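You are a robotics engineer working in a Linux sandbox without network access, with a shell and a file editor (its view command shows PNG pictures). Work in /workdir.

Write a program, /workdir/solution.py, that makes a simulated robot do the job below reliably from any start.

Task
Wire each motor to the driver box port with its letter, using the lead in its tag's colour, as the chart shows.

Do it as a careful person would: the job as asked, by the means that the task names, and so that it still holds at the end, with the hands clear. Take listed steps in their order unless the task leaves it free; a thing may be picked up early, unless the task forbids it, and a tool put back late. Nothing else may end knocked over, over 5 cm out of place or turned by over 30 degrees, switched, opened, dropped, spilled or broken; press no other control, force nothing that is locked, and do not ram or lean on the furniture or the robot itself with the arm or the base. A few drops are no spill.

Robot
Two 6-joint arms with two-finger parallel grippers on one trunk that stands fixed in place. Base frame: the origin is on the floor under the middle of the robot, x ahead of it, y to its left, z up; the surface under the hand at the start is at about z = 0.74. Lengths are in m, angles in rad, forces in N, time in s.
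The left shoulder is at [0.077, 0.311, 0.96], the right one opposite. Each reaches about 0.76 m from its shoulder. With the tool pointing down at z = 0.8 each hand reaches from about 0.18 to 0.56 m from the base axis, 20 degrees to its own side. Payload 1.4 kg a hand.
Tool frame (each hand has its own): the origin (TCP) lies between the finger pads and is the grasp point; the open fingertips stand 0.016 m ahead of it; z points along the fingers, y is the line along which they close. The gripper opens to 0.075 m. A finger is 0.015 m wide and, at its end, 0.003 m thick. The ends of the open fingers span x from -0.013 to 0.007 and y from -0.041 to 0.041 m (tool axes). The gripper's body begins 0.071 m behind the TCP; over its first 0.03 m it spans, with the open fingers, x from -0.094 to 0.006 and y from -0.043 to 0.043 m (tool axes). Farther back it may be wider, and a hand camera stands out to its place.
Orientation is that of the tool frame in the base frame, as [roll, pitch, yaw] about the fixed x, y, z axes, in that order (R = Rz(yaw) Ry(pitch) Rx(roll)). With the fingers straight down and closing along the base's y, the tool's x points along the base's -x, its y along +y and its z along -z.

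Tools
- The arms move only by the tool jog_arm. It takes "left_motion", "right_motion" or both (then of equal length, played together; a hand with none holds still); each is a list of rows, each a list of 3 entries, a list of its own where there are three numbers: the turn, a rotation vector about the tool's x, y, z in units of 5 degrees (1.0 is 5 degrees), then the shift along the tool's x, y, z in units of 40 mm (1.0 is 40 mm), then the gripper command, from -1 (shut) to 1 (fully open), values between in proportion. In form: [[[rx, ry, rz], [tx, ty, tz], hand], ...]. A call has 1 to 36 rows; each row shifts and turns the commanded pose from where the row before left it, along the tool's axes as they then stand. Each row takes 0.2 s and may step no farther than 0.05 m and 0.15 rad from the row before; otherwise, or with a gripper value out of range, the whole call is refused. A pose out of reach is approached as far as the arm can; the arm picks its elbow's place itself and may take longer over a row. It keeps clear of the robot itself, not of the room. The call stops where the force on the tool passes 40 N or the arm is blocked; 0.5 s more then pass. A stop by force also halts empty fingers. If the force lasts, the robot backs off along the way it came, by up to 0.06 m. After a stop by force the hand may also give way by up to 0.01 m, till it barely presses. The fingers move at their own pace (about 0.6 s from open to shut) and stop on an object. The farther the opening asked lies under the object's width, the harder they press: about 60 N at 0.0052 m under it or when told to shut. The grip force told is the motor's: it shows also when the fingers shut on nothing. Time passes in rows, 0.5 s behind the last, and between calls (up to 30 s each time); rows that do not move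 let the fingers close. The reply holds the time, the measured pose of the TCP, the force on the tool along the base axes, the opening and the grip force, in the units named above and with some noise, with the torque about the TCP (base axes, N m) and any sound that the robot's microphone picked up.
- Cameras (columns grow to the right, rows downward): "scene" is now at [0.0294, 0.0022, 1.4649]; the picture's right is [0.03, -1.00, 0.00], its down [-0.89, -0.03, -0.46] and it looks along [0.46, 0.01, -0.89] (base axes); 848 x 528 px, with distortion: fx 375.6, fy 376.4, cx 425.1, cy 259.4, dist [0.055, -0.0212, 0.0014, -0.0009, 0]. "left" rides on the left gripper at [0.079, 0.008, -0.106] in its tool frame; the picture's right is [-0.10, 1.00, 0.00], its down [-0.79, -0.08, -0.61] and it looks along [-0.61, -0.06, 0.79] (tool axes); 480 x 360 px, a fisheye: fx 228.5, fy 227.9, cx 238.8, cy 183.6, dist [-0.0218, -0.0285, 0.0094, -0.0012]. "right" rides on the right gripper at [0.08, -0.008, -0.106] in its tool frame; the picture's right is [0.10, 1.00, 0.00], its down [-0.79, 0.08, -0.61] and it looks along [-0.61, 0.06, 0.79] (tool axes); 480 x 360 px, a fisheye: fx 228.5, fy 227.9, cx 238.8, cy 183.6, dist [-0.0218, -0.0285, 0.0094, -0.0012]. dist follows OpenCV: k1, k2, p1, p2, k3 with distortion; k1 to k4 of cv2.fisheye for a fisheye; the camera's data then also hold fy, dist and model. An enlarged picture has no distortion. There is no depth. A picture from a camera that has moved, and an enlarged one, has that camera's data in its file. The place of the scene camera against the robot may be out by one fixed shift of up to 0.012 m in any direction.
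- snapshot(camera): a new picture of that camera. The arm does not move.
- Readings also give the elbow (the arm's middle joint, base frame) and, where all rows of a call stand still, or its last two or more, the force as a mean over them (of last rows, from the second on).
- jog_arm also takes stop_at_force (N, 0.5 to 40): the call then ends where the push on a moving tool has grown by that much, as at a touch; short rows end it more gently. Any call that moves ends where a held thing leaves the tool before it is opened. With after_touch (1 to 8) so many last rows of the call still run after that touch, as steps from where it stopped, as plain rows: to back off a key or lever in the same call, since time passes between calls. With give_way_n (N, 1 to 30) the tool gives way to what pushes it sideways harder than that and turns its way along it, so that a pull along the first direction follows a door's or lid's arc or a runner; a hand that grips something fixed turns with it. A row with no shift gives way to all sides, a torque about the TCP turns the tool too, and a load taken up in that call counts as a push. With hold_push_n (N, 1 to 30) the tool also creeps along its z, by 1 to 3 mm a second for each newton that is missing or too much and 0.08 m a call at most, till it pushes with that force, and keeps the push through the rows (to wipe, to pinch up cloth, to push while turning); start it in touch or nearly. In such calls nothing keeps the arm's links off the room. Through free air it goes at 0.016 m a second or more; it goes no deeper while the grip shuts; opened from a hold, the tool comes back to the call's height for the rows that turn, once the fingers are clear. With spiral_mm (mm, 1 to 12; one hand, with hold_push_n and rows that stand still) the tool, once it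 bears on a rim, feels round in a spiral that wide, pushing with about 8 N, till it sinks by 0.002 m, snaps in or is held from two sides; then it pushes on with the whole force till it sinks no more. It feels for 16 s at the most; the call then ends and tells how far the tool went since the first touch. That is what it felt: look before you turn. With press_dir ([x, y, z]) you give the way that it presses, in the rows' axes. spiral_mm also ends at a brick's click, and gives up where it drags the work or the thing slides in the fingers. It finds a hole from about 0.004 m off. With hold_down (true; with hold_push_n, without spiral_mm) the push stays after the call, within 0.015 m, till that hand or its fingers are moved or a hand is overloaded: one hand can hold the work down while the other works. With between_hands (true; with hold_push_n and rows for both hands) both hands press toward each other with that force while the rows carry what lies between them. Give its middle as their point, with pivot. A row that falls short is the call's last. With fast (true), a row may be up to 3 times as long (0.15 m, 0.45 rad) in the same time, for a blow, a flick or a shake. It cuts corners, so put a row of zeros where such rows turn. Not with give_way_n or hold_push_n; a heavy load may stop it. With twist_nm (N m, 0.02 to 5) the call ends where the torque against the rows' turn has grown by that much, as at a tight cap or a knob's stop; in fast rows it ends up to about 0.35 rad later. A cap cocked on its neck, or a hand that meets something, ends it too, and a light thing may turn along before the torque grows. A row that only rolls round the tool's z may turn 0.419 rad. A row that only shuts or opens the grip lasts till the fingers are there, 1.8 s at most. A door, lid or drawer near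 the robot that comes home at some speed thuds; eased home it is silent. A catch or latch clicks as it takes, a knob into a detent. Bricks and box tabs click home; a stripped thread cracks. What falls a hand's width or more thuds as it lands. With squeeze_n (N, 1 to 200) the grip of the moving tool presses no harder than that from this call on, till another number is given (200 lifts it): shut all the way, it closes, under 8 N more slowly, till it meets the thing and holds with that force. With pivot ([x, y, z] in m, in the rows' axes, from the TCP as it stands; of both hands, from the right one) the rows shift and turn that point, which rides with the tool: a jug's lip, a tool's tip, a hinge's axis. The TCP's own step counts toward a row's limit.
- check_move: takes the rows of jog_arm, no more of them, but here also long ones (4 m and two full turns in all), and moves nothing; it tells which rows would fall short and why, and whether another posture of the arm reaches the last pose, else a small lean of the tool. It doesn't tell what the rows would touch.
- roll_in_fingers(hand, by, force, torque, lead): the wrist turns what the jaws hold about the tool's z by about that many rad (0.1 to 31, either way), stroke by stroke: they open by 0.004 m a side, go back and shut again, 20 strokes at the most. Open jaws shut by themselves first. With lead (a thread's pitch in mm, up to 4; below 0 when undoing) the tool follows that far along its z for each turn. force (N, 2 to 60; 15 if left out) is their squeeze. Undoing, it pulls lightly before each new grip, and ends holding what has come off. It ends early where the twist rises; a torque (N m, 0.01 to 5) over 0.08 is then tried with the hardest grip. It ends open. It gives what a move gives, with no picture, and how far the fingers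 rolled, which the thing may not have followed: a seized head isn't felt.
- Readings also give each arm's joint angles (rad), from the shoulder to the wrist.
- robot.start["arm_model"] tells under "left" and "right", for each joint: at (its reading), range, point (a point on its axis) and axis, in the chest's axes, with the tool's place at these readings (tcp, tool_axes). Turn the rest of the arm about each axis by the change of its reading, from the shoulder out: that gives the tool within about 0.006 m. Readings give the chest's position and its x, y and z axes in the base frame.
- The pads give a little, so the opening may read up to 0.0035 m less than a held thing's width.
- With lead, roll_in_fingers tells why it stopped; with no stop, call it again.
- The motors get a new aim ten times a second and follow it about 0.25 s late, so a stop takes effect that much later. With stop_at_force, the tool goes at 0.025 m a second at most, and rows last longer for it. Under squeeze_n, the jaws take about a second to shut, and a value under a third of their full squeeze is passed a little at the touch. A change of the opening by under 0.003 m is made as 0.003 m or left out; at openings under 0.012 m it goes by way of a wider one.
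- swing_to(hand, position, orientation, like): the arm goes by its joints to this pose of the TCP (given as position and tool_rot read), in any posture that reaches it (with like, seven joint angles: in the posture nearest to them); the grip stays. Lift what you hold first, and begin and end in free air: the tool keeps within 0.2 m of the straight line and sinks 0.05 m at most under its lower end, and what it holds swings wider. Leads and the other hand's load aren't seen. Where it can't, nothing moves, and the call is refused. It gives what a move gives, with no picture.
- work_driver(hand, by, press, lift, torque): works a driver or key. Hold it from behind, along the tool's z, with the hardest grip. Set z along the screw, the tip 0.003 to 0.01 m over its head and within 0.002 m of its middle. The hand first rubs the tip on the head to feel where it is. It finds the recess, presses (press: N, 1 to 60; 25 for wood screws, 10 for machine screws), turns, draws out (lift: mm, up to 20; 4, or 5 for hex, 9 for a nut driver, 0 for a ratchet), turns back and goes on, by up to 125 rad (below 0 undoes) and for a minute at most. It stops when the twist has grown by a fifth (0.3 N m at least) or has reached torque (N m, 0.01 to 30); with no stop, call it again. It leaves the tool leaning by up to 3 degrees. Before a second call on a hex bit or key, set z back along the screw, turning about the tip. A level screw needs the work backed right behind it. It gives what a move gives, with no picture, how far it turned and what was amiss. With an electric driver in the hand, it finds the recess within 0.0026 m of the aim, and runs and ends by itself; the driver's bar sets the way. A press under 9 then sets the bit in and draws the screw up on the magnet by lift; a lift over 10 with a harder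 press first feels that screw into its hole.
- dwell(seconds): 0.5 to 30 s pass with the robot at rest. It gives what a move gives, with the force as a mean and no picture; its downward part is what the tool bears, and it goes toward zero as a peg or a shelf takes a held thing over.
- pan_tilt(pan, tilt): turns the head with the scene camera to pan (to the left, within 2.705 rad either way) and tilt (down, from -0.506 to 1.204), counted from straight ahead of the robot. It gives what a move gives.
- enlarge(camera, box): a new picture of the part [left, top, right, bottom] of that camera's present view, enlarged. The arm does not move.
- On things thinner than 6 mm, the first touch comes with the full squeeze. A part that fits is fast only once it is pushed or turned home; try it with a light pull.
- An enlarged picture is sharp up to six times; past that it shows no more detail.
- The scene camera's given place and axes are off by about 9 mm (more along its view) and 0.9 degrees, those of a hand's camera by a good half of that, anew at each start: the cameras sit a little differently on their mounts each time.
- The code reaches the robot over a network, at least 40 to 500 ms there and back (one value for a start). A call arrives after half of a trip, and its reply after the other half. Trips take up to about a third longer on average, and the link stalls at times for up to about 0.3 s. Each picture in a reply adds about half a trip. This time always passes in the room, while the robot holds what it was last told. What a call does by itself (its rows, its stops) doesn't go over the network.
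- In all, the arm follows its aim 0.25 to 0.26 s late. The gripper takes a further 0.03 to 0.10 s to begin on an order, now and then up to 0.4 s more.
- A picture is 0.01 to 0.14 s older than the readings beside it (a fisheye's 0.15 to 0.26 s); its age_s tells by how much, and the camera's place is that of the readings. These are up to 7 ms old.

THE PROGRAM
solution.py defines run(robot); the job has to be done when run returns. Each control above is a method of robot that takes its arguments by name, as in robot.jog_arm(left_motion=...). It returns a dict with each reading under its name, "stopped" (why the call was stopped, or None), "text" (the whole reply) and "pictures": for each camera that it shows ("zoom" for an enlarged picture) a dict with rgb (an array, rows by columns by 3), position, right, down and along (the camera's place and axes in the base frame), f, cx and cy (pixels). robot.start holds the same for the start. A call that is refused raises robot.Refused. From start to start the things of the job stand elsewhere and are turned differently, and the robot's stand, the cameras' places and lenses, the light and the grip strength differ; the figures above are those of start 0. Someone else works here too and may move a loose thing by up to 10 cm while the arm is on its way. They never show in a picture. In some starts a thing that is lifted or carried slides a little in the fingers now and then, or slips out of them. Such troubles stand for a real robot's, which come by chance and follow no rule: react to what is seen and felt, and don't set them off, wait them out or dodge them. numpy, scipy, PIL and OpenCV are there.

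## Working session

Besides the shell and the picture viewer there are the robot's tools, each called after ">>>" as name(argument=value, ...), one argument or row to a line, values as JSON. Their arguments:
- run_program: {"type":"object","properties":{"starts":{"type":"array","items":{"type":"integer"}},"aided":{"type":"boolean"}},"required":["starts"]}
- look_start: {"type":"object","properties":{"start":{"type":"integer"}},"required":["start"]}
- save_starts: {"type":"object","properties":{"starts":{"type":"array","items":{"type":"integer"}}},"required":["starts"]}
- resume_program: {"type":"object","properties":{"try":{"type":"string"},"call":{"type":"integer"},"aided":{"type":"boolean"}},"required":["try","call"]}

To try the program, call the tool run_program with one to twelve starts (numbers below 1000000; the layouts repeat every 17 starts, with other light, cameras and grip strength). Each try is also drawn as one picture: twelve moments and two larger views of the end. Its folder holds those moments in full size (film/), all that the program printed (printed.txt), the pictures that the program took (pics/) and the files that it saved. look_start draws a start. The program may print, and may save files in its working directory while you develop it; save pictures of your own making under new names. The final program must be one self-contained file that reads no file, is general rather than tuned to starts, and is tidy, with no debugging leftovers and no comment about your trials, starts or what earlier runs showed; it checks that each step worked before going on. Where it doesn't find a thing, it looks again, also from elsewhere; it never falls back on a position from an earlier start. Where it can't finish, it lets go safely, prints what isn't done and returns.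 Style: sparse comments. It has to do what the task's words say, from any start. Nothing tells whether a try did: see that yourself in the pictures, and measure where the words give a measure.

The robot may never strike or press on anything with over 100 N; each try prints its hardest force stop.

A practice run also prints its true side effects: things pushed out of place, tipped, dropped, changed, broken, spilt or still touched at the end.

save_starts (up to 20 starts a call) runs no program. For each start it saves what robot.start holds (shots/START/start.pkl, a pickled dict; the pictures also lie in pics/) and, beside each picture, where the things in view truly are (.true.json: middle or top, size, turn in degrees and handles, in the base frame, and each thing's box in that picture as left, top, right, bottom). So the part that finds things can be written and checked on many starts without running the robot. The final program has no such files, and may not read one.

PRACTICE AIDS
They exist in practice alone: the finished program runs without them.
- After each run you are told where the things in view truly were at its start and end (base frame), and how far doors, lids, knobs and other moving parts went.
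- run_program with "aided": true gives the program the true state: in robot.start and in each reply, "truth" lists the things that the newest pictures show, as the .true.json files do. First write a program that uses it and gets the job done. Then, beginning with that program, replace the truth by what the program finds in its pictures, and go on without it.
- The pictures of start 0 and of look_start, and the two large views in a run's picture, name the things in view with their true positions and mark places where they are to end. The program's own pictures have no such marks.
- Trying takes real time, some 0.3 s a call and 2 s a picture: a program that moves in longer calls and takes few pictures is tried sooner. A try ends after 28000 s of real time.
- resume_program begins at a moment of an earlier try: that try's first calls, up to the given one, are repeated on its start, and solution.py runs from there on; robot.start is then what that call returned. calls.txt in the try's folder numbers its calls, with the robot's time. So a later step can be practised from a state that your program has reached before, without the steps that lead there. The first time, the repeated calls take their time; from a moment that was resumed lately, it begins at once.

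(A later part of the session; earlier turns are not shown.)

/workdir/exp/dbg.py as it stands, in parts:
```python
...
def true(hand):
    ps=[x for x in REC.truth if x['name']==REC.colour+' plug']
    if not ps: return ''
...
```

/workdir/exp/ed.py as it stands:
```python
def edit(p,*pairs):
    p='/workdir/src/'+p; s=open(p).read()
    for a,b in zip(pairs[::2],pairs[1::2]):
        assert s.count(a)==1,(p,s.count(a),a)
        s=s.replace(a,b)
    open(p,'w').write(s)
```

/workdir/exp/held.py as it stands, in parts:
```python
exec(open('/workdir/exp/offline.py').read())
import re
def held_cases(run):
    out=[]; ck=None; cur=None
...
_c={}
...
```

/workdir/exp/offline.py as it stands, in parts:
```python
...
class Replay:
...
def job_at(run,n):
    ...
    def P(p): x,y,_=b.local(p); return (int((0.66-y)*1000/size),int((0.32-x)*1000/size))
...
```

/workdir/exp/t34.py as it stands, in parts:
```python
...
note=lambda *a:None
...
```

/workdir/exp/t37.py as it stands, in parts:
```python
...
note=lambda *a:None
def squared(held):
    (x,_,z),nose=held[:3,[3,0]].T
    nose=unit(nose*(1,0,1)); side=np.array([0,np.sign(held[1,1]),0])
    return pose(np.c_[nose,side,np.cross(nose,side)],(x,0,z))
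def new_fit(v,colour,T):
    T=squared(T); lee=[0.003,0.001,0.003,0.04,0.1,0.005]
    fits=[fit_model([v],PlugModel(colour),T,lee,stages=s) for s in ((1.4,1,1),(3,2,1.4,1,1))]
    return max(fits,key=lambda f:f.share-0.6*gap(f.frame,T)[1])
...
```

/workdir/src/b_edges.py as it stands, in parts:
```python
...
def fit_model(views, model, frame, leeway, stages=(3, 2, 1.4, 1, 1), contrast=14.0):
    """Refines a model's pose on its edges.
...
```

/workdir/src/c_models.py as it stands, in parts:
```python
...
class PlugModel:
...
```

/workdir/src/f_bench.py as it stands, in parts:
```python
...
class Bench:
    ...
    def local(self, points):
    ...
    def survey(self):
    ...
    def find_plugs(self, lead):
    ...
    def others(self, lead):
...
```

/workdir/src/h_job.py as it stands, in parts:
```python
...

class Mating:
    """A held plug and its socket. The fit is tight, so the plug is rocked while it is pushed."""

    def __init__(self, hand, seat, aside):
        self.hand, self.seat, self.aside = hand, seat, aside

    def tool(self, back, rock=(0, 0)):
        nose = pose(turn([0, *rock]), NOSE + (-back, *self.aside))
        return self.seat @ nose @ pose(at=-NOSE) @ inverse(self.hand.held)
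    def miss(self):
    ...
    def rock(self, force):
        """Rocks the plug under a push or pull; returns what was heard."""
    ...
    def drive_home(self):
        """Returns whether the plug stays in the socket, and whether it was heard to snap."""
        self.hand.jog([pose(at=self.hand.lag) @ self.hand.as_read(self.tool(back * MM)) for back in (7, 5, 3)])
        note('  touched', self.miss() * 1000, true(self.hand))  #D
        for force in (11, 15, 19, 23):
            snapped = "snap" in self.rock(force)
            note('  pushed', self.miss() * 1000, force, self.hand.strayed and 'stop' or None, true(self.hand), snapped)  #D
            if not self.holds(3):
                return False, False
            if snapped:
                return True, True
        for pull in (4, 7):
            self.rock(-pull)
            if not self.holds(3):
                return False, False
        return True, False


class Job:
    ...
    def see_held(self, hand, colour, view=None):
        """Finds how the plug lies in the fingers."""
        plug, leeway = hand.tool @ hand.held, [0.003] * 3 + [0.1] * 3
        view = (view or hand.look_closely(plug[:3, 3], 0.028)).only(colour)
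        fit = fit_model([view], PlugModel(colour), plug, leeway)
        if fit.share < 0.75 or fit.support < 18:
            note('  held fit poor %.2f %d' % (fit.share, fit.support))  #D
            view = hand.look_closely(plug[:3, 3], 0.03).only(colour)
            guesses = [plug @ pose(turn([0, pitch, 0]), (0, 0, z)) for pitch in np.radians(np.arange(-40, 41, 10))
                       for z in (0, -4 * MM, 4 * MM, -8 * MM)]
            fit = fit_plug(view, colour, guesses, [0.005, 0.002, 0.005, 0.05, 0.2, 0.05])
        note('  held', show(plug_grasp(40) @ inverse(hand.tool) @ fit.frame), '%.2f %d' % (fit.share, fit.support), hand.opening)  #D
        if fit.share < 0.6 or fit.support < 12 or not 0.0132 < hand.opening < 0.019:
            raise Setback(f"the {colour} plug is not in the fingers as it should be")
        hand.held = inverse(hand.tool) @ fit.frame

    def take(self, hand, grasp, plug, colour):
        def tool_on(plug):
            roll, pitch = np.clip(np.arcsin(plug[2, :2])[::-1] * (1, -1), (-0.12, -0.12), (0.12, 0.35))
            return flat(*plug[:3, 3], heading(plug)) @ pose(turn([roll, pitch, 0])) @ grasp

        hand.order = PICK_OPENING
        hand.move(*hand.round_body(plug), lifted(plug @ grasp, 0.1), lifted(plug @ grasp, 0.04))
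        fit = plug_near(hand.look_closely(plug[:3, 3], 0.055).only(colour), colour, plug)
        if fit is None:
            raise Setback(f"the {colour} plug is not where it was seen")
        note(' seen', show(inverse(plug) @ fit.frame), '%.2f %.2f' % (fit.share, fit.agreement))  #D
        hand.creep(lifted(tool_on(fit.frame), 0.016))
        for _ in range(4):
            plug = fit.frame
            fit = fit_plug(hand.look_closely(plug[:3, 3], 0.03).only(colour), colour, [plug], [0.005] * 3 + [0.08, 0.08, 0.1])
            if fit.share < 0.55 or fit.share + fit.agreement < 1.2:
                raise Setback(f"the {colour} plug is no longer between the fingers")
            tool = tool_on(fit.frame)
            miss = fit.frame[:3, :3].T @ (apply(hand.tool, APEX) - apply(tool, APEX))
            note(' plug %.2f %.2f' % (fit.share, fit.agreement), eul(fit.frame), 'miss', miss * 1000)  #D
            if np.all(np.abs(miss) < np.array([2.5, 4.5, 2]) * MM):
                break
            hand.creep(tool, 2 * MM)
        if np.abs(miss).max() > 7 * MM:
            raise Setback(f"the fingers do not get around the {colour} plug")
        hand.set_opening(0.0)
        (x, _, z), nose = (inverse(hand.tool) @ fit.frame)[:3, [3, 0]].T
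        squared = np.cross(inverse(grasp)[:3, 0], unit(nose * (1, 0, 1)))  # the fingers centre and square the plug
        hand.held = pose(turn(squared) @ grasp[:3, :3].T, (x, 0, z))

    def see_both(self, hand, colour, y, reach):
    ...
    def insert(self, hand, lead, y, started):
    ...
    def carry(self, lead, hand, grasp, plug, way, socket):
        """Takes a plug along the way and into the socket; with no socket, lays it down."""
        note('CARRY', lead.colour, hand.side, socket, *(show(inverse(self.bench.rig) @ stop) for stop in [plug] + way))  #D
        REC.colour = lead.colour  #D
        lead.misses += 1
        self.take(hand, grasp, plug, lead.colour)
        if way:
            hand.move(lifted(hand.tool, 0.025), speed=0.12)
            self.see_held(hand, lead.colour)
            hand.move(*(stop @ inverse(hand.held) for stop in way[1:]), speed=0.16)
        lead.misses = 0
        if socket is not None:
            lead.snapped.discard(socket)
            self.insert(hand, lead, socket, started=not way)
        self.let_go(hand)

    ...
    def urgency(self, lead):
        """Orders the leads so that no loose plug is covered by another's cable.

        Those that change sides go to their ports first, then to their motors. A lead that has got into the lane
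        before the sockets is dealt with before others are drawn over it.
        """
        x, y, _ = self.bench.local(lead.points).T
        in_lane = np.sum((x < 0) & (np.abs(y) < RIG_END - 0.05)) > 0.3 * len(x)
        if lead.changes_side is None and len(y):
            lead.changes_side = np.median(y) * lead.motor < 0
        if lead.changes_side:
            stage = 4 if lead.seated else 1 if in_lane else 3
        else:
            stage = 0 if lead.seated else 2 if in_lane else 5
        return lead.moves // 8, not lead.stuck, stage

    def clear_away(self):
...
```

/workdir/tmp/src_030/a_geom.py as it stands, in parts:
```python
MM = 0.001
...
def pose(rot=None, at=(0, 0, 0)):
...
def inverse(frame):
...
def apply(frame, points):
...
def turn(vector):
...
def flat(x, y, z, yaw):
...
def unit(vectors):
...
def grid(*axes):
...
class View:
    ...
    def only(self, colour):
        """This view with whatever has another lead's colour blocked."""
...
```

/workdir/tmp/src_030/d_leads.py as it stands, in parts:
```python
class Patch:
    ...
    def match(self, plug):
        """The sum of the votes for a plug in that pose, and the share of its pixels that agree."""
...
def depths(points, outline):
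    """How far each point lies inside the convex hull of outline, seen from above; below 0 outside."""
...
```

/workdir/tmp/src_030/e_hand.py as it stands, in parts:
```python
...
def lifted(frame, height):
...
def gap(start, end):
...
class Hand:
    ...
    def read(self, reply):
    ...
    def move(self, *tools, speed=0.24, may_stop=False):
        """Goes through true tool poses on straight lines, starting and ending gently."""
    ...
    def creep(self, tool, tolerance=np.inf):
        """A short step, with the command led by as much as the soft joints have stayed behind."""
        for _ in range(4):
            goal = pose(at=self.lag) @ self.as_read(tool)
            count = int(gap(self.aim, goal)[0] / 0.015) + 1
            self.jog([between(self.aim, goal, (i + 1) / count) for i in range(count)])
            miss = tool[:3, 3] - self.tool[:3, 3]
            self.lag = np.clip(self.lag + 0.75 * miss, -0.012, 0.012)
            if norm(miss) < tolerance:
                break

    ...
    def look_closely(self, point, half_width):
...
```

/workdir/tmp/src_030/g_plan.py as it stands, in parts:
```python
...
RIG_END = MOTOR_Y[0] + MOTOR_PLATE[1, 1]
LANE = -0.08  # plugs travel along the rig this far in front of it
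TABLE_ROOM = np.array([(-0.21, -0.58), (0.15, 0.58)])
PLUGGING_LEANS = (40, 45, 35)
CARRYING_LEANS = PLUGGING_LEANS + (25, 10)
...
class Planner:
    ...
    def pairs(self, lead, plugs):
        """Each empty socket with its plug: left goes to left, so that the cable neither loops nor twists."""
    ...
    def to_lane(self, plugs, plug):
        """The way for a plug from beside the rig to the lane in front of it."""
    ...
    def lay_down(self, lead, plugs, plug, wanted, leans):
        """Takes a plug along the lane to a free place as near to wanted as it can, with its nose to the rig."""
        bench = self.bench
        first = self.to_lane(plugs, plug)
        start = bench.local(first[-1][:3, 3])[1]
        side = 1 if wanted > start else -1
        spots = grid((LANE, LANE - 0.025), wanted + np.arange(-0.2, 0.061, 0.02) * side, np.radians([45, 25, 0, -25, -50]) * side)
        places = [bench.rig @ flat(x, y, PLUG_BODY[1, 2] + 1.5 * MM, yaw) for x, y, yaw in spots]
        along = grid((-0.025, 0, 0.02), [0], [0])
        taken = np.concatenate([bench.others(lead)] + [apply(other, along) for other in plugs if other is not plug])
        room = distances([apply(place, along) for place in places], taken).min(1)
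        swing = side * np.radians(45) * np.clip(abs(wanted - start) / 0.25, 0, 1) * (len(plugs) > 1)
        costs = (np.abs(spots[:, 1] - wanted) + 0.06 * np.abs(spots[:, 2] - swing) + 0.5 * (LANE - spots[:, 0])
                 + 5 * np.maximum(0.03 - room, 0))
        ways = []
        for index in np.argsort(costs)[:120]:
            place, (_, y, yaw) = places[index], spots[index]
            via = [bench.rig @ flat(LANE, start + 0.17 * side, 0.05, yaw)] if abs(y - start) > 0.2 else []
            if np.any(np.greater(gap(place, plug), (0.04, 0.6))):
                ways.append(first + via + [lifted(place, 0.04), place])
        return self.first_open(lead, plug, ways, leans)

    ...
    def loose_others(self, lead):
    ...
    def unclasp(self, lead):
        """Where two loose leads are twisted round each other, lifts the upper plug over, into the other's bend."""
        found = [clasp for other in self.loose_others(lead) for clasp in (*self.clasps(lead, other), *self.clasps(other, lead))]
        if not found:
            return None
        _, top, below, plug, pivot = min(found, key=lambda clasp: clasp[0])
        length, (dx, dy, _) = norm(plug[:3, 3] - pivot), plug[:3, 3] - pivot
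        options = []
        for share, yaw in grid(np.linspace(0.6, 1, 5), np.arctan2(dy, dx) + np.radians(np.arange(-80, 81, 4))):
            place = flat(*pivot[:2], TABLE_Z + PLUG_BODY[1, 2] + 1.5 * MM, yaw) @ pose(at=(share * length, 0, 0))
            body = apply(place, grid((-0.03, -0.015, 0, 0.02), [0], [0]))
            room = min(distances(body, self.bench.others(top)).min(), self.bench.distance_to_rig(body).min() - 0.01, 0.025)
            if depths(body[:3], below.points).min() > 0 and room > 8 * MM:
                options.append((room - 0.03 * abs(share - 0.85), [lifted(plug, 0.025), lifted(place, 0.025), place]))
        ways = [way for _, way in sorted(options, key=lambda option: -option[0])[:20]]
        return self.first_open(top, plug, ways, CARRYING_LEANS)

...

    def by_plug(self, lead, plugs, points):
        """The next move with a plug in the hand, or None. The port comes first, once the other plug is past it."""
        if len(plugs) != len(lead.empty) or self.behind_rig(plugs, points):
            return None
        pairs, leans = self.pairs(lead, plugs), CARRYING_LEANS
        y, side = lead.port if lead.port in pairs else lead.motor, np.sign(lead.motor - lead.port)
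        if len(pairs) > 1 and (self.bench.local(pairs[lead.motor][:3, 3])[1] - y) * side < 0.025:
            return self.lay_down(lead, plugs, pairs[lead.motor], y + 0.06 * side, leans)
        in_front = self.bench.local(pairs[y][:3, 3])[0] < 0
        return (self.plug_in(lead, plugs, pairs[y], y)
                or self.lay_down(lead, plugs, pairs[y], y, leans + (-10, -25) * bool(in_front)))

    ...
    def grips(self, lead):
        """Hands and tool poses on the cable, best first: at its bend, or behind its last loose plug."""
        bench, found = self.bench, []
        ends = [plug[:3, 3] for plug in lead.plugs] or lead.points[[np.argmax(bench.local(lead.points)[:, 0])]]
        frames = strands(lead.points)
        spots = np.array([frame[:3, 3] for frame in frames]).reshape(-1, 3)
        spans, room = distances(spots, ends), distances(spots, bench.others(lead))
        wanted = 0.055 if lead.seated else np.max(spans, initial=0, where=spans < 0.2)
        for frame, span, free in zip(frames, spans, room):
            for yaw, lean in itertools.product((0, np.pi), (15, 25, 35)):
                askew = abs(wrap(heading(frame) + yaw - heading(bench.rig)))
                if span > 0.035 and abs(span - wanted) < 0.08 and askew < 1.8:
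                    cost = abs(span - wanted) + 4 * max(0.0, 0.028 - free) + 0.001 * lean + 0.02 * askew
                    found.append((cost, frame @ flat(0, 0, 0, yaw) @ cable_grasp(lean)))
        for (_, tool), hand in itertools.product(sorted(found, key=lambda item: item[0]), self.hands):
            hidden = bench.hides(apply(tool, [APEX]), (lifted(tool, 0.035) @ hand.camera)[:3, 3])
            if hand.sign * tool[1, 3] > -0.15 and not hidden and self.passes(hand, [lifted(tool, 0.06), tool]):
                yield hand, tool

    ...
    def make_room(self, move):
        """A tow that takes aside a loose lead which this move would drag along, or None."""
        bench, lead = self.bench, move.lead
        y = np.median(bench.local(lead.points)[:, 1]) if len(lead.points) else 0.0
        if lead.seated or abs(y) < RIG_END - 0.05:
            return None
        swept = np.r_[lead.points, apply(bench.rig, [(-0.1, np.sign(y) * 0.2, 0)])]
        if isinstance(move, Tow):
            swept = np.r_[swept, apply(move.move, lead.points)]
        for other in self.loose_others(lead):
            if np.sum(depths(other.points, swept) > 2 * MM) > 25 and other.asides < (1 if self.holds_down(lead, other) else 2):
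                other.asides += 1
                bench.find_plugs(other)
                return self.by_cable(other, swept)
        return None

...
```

View /workdir/tmp/a.png

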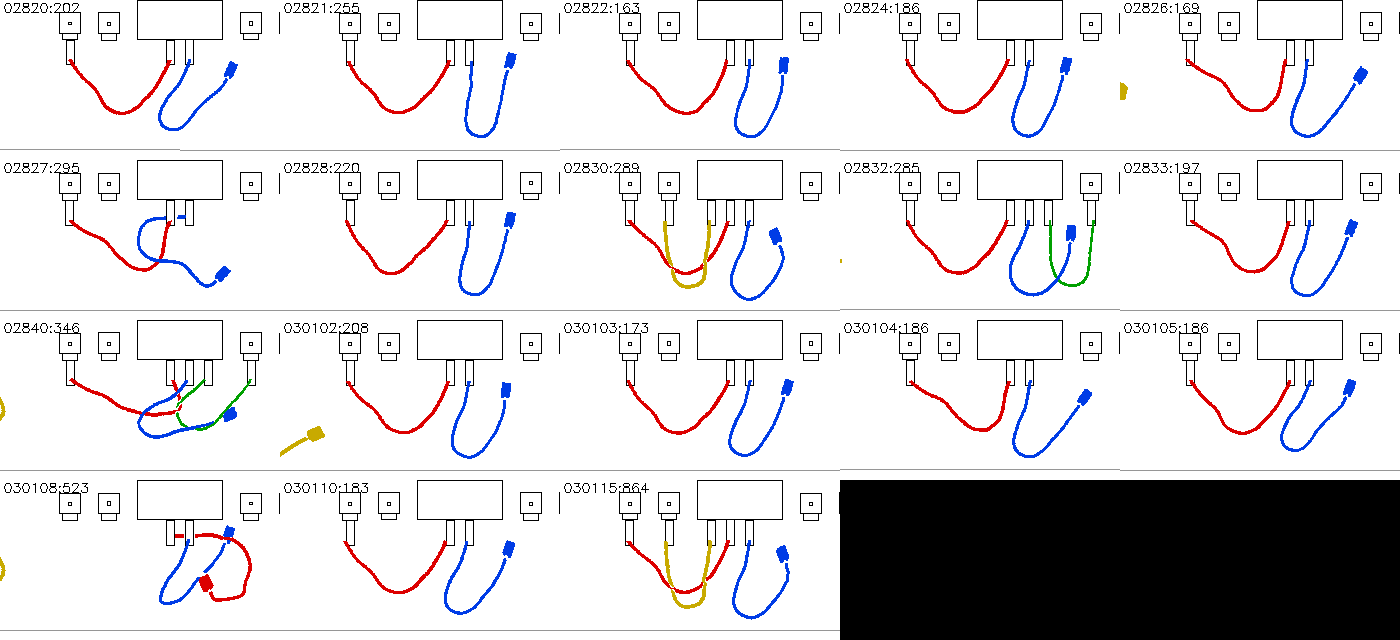

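```bash
cd /workdir
cat > tmp/e1.py <<'E'
exec(open('exp/ed.py').read())
edit('h_job.py',
'''        note('  touched', self.miss() * 1000, true(self.hand))  #D
''','''        note('  touched', self.miss() * 1000, true(self.hand))  #D
        if np.abs(self.miss()[1:]).max() > 2 * MM and self.miss()[0] < -6 * MM:
            return False, False
''',
'''                return False, False
        return True, False
''','''                return False, False
        return True, "snap" in self.rock(15)
''',
'''        plug, leeway = hand.tool @ hand.held, [0.003] * 3 + [0.1] * 3
        view = (view or hand.look_closely(plug[:3, 3], 0.028)).only(colour)
        fit = fit_model([view], PlugModel(colour), plug, leeway)
        if fit.share < 0.75 or fit.support < 18:
''','''        plug, leeway = hand.tool @ squared(hand.held), [0.003, 0.001, 0.003, 0.04, 0.1, 0.005]
        view = (view or hand.look_closely(plug[:3, 3], 0.028)).only(colour)
        fits = [fit_model([view], PlugModel(colour), plug, leeway, stages) for stages in ((1.4, 1, 1), (3, 2, 1.4, 1, 1))]
        fit = max(fits, key=lambda fit: fit.share - 0.6 * gap(fit.frame, plug)[1])
        if fit.share < 0.75 or fit.support < 14:
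''',
'''[0.005, 0.002, 0.005, 0.05, 0.2, 0.05])''','''[0.005, 0.002, 0.005, 0.05, 0.2, 0.005])''',
'''        (x, _, z), nose = (inverse(hand.tool) @ fit.frame)[:3, [3, 0]].T
        squared = np.cross(inverse(grasp)[:3, 0], unit(nose * (1, 0, 1)))  # the fingers centre and square the plug
        hand.held = pose(turn(squared) @ grasp[:3, :3].T, (x, 0, z))
''','''        hand.held = squared(inverse(hand.tool) @ fit.frame)
''',
'''class Mating:''','''def squared(held):
    """A plug's pose in the tool frame once the fingers have centred and squared it."""
    nose, side = unit(held[:3, 0] * (1, 0, 1)), np.sign(held[:3, 1]) * (0, 1, 0)
    return pose(np.c_[nose, side, np.cross(nose, side)], held[:3, 3] * (1, 0, 1))


class Mating:''',
'''            hand.move(*(stop @ inverse(hand.held) for stop in way[1:]), speed=0.16)
        lead.misses = 0
        if socket is not None:
            lead.snapped.discard(socket)
            self.insert(hand, lead, socket, started=not way)
''','''            hand.move(*(stop @ inverse(hand.held) for stop in way[1:len(way) - (socket is None)]), speed=0.16)
        lead.misses = 0
        if socket is None:
            hand.move(way[-1] @ inverse(hand.held), speed=0.03, may_stop=True)
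        else:
            lead.snapped.discard(socket)
            self.insert(hand, lead, socket, started=not way)
''',
'''        """Orders the leads so that no loose plug is covered by another's cable.

        Those that change sides go to their ports first, then to their motors. A lead that has got into the lane
        before the sockets is dealt with before others are drawn over it.
        """
''','''        """One lead is finished before the next: first any in the lane, then those that have to change sides."""
''',
'''        if lead.changes_side:
            stage = 4 if lead.seated else 1 if in_lane else 3
        else:
            stage = 0 if lead.seated else 2 if in_lane else 5
        return lead.moves // 8, not lead.stuck, stage
''','''        return lead.moves // 8, not lead.stuck, not lead.seated, not in_lane, not lead.changes_side
''')
edit('e_hand.py','count = int(gap(self.aim, goal)[0] / 0.015) + 1','count = int(gap(self.aim, goal)[0] / 0.008) + 1')
edit('g_plan.py',
'''TABLE_ROOM =''','''SPREAD = 0.18  # a lead opens about this far before its other plug is dragged along
TABLE_ROOM =''',
'''        spots = grid((LANE, LANE - 0.025), wanted + np.arange(-0.2, 0.061, 0.02) * side, np.radians([45, 25, 0, -25, -50]) * side)
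''','''        spots = grid(LANE + np.array([0, 0.015, -0.025]), wanted + np.arange(-0.2, 0.061, 0.02) * side,
                     np.radians([45, 25, 0, -25, -45]))
''',
'''        taken = np.concatenate([bench.others(lead)] + [apply(other, along) for other in plugs if other is not plug])
''','''        mates = [other for other in plugs if other is not plug]
        taken = np.concatenate([bench.others(lead)] + [apply(other, along) for other in mates])
''',
'''        swing = side * np.radians(45) * np.clip(abs(wanted - start) / 0.25, 0, 1) * (len(plugs) > 1)
        costs = (np.abs(spots[:, 1] - wanted) + 0.06 * np.abs(spots[:, 2] - swing) + 0.5 * (LANE - spots[:, 0])
                 + 5 * np.maximum(0.03 - room, 0))
''','''        swing = sum(np.radians(45) * np.clip((wanted - bench.local(other[:3, 3])[1]) / 0.25, -1, 1) for other in mates)
        costs = (np.abs(spots[:, 1] - wanted) + 0.06 * np.abs(spots[:, 2] - swing) + 0.5 * np.abs(LANE - spots[:, 0])
                 + 5 * np.maximum(0.03 - room, 0))
''',
'''            via = [bench.rig @ flat(LANE, start + 0.17 * side, 0.05, yaw)] if abs(y - start) > 0.2 else []
            if np.any(np.greater(gap(place, plug), (0.04, 0.6))):
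                ways.append(first + via + [lifted(place, 0.04), place])
''','''            via = [bench.rig @ flat(LANE, start + 0.17 * side, 0.05, yaw)] if abs(y - start) > 0.2 else []
            if np.any(np.greater(gap(place, plug), (0.04, 0.6))):
                ways.append(first + via + [lifted(place, 0.04), lifted(place, 0.015), place])
''',
'''    def by_plug(self, lead, plugs, points):
''','''    def advance(self, lead, plugs, front, rear, wanted):
        """Brings the front plug toward wanted; where the rear one would be dragged into a cable, that goes first."""
        ahead, behind = self.bench.local(np.array([front[:3, 3], rear[:3, 3]]))[:, 1]
        x, y, _ = self.bench.local(self.bench.others(lead)).T
        side = np.sign(wanted - ahead)
        to_cables = side * (y[(x > -0.1) & (x < 0)] - behind)
        stop = behind + side * (SPREAD + max(0.0, to_cables[to_cables > 0.01].min(initial=1) - 0.04))
        if side * (stop - wanted) > -0.02:
            return self.lay_down(lead, plugs, front, wanted, CARRYING_LEANS)
        if side * (stop - ahead) > 0.07:
            return self.lay_down(lead, plugs, front, stop, CARRYING_LEANS)
        return (self.lay_down(lead, plugs, rear, ahead - 0.06 * side, CARRYING_LEANS)
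                or self.lay_down(lead, plugs, front, wanted, CARRYING_LEANS))

    def by_plug(self, lead, plugs, points):
''',
'''            return self.lay_down(lead, plugs, pairs[lead.motor], y + 0.06 * side, leans)
''','''            return self.advance(lead, plugs, pairs[lead.motor], pairs[y], y + 0.06 * side)
''',
'''cost = abs(span - wanted) + 4 * max(0.0, 0.028 - free)''','''cost = abs(span - wanted) + 8 * max(0.0, 0.028 - free)''',
'''        swept = np.r_[lead.points, apply(bench.rig, [(-0.1, np.sign(y) * 0.2, 0)])]
        if isinstance(move, Tow):
            swept = np.r_[swept, apply(move.move, lead.points)]
''','''        if isinstance(move, Tow):
            shift = move.move
        else:
            shift = pose(at=self.to_lane(lead.plugs, move.plug)[-1][:3, 3] - move.plug[:3, 3])
        swept = np.r_[lead.points, apply(shift, lead.points), apply(bench.rig, [(-0.1, np.sign(y) * 0.2, 0)])]
''',
'''[lifted(plug, 0.025), lifted(place, 0.025), place]''','''[lifted(plug, 0.025), lifted(place, 0.025), place]''')
E
python3 tmp/e1.py && ./build.sh "LIMIT=1300" && cat exp/lib.py | head -5; python3 - <<'E'
import re,glob
# first checkpoint before each run's first red/green and blue/yellow carry
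for d in sorted(glob.glob('/workdir/runs/027_start*')+glob.glob('/workdir/runs/028_start*')):
    ck=None; seen={}
    for l in open(d+'/log.txt'):
        if 'CHECKPOINT' in l: ck=int(l[1:].split()[0])
        m=re.match(r'\[(\d+) \S+ CARRY (red|blue)',l)
        if m: seen.setdefault(m[2],ck)
    print(d.split('/')[-1],int(d.split('start')[1])%17,seen)
E
```

```text
import sys; sys.path.insert(0,'/workdir')
import geo, pickle, glob, time, json
for f in sorted(glob.glob('/workdir/src/*.py')): exec(compile(open(f).read(),f,'exec'))
from PIL import Image
np.set_printoptions(precision=4,suppress=True,linewidth=200)
027_start0 0 {'red': 29, 'blue': 85}
027_start1 1 {'red': 17, 'blue': 74}
027_start10 10 {'red': 54, 'blue': 147}
027_start11 11 {'red': 17, 'blue': 74}
027_start12 12 {'red': 29, 'blue': 101}
027_start13 13 {'red': 29, 'blue': 109}
027_start14 14 {'red': 17, 'blue': 85}
027_start15 15 {'red': 65, 'blue': 145}
027_start16 16 {'red': 42, 'blue': 110}
027_start2 2 {'red': 45, 'blue': 117}
027_start6 6 {'red': 70, 'blue': 134}
027_start8 8 {'red': 17, 'blue': 100}
028_start20 3 {'red': 29, 'blue': 91}
028_start21 4 {'red': 30, 'blue': 129}
028_start22 5 {'red': 30, 'blue': 79}
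028_start23 6 {'red': 44, 'blue': 237}
028_start24 7 {'red': 30, 'blue': 95}
028_start26 9 {'red': 29, 'blue': 85}
028_start27 10 {'red': 56, 'blue': 165}
028_start28 11 {'red': 17, 'blue': 70}
028_start30 13 {'red': 30, 'blue': 80}
028_start32 15 {'red': 44, 'blue': 194}
028_start33 16 {'red': 44, 'blue': 109}
028_start40 6 {'red': 44, 'blue': 175}
```

```bash
cd /workdir && python3 exp/t7.py 027_start0:85:blue 027_start1:74:blue 027_start11:74:blue 027_start12:101:blue 028_start30:80:blue 027_start14:85:blue 027_start2:117:blue 027_start8:100:blue 028_start20:91:blue 028_start22:79:blue 028_start24:95:blue 028_start26:85:blue 2>&1 | tail -14; python3 exp/t7.py 027_start0:29:red 027_start1:17:red 027_start11:17:red 027_start12:29:red 028_start30:30:red 027_start14:17:red 027_start2:45:red 027_start8:17:red 028_start20:29:red 028_start22:30:red 028_start24:30:red 028_start26:29:red 2>&1 | tail -14
```

```text
start0:85:blue blue 2 TOW yellow left (-179,474,174)>(-204,577,151) 3.2s
start1:74:blue blue 2 CARRY blue left lean 40 None (102,314,13)>(-80,-56,-45) 0.9s
start11:74:blue blue 2 CARRY blue left lean 40 None (63,316,13)>(-80,-49,-45) 0.8s
start12:101:blue blue 2 CARRY blue left lean 40 None (-4,268,-13)>(-79,-64,-45) 1.0s
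start30:80:blue blue 2 TOW yellow left (-141,406,-149)>(-170,572,174) 3.9s
start14:85:blue blue 2 CARRY blue left lean 40 None (2,272,-7)>(-80,-44,-45) 0.9s
start2:117:blue blue 2 CARRY blue left lean 40 None (36,295,1)>(-105,-114,-25) 0.9s
start8:100:blue blue 2 TOW yellow left (-130,510,-153)>(-199,568,-158) 5.3s
start20:91:blue blue 2 CARRY blue left lean 40 None (16,288,0)>(-64,-52,-45) 0.9s
start22:79:blue blue 2 TOW yellow left (-122,455,-142)>(-190,572,-172) 4.1s
start24:95:blue blue 2 CARRY blue left lean 40 None (11,291,10)>(-65,-46,-45) 0.9s
start26:85:blue blue 2 TOW yellow left (-255,435,-122)>(-189,546,-165) 3.4s
start0:29:red red 2 CARRY red right lean 40 None (-23,-281,1)>(-79,78,45) 1.3s
start1:17:red red 2 TOW green right (-188,-506,178)>(-197,-554,-170) 2.2s
start11:17:red red 2 TOW green right (-172,-431,126)>(-194,-558,164) 2.7s
start12:29:red red 2 CARRY red right lean 40 None (16,-291,-6)>(-79,78,45) 1.1s
start30:30:red red 2 CARRY red right lean 40 None (-12,-266,13)>(-80,78,45) 1.1s
start14:17:red red 2 TOW green right (-181,-464,171)>(-206,-567,-165) 1.8s
start2:45:red red 2 CARRY red right lean 40 None (-71,-249,-30)>(-80,78,45) 2.0s
start8:17:red red 2 CARRY red right lean 40 None (31,-282,0)>(-79,78,45) 0.8s
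start20:29:red red 2 CARRY red right lean 40 None (-38,-256,-3)>(-79,78,45) 1.3s
start22:30:red red 2 CARRY red right lean 40 None (0,-306,-28)>(-79,78,45) 1.1s
start24:30:red red 2 CARRY red right lean 40 None (1,-283,-3)>(-80,78,45) 1.4s
start26:29:red red 2 CARRY red right lean 40 None (-9,-301,-17)>(-80,78,45) 1.1s
```

```bash
cd /workdir && python3 exp/t14.py 027_start0:85 028_start30:80 027_start8:100 028_start22:79 028_start26:85 027_start1:17 027_start11:17 027_start14:17 >/dev/null 2>&1
```

```text
(no output)
```

View /workdir/tmp/a.png

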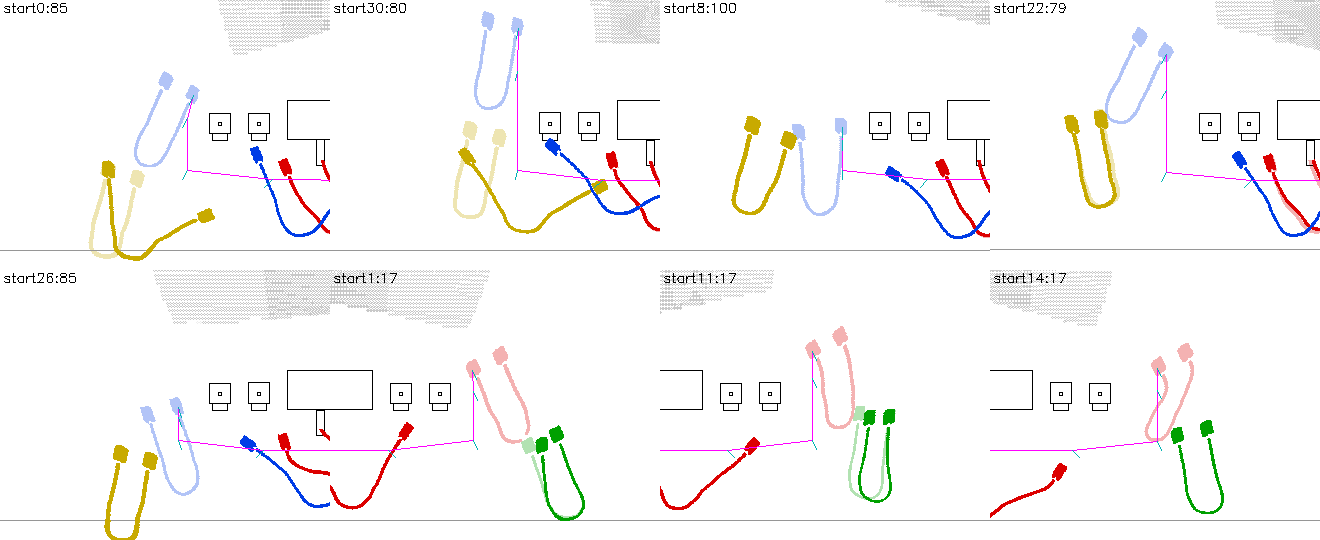

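```bash
cd /workdir && cat > exp/t39.py <<'E'
exec(open('/workdir/exp/offline.py').read())
note=lambda *a:None
for a in sys.argv[1:]:
    run,n,col=a.split(':'); J=job_at(run,int(n)); J.bench.survey(); P=J.planner; b=J.bench
    lead=[l for l in b.leads if l.colour==col][0]; b.find_plugs(lead); move=P.by_plug(lead,lead.plugs,lead.points)
    if not move: print(a,'no carry'); continue
    y=np.median(b.local(lead.points)[:,1]); out=[]
    for share in (0,0.5,1):
        shift=pose(at=share*(P.to_lane(lead.plugs,move.plug)[-1][:3,3]-move.plug[:3,3]))
        swept=np.r_[lead.points,apply(shift,lead.points),apply(b.rig,[(-0.1,np.sign(y)*0.2,0)])]
        d=np.concatenate([depths(o.points,swept) for o in P.loose_others(lead) if np.median(b.local(o.points)[:,1])*y>0])
        out.append('%d/%d'%(np.sort(d)[-25]*1000,np.sum(d>2*MM)))
    print(a,*out)
E
python3 exp/t39.py 027_start0:85:blue 030_start102:99:blue 028_start30:80:blue 027_start8:100:blue 028_start22:79:blue 028_start26:85:blue 027_start1:17:red 027_start11:17:red 027_start14:17:red 027_start1:74:blue 027_start11:74:blue
```

```text
027_start0:85:blue -13/0 22/688 22/882
030_start102:99:blue -13/0 22/690 22/873
028_start30:80:blue -1/0 61/1097 61/1715
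027_start8:100:blue 0/8 3/54 3/54
028_start22:79:blue -3/0 17/616 28/1047
028_start26:85:blue -4/0 6/123 18/488
027_start1:17:red -5/0 14/315 14/315
027_start11:17:red -5/0 2/35 12/337
027_start14:17:red -5/0 24/486 42/723
027_start1:74:blue -63/0 -35/0 -11/0
027_start11:74:blue -45/0 -27/0 -22/0
```

```bash
cd /workdir && cat > tmp/e1.py <<'E'
exec(open('exp/ed.py').read())
edit('g_plan.py',
'''        if isinstance(move, Tow):
            shift = move.move
        else:
            shift = pose(at=self.to_lane(lead.plugs, move.plug)[-1][:3, 3] - move.plug[:3, 3])
        swept = np.r_[lead.points, apply(shift, lead.points), apply(bench.rig, [(-0.1, np.sign(y) * 0.2, 0)])]
''','''        if isinstance(move, Tow):
            later = apply(move.move, lead.points)
        else:
            later = [lead.points.mean(0) + self.to_lane(lead.plugs, move.plug)[-1][:3, 3] - move.plug[:3, 3]]
        swept = np.r_[lead.points, later, apply(bench.rig, [(-0.1, np.sign(y) * 0.2, 0)])]
''')
E
python3 tmp/e1.py && ./build.sh "LIMIT=1300" && python3 exp/t7.py 027_start0:85:blue 028_start30:80:blue 027_start8:100:blue 028_start22:79:blue 028_start26:85:blue 027_start1:17:red 027_start11:17:red 027_start14:17:red 2>&1 | tail -14
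```

```text
start0:85:blue blue 2 CARRY blue left lean 40 None (88,272,-26)>(-65,-58,-45) 0.7s
start30:80:blue blue 2 TOW yellow left (-141,406,-149)>(-163,533,-179) 3.2s
start8:100:blue blue 2 CARRY blue left lean 40 None (24,295,0)>(-79,-52,-45) 1.1s
start22:79:blue blue 2 CARRY blue left lean 40 None (170,306,-30)>(-65,-50,-45) 0.7s
start26:85:blue blue 2 CARRY blue left lean 40 None (4,303,18)>(-80,181,-25) 0.8s
start1:17:red red 2 CARRY red right lean 40 None (79,-284,24)>(-80,78,45) 1.0s
start11:17:red red 2 CARRY red right lean 40 None (117,-303,23)>(-80,78,45) 1.2s
start14:17:red red 2 TOW green right (-193,-460,149)>(-177,-548,177) 1.7s
```

```bash
cd /workdir && cat > tmp/e1.py <<'E'
exec(open('exp/ed.py').read())
edit('g_plan.py','side * (y[(x > -0.1) & (x < 0)] - behind)','side * (y[(x > -0.1) & (x < 0) & (np.abs(y) < RIG_END + 0.02)] - behind)')
E
python3 tmp/e1.py && ./build.sh "LIMIT=1300" && rm -rf tmp/src_031 && cp -r src tmp/src_031
```

```text
(no output)
```

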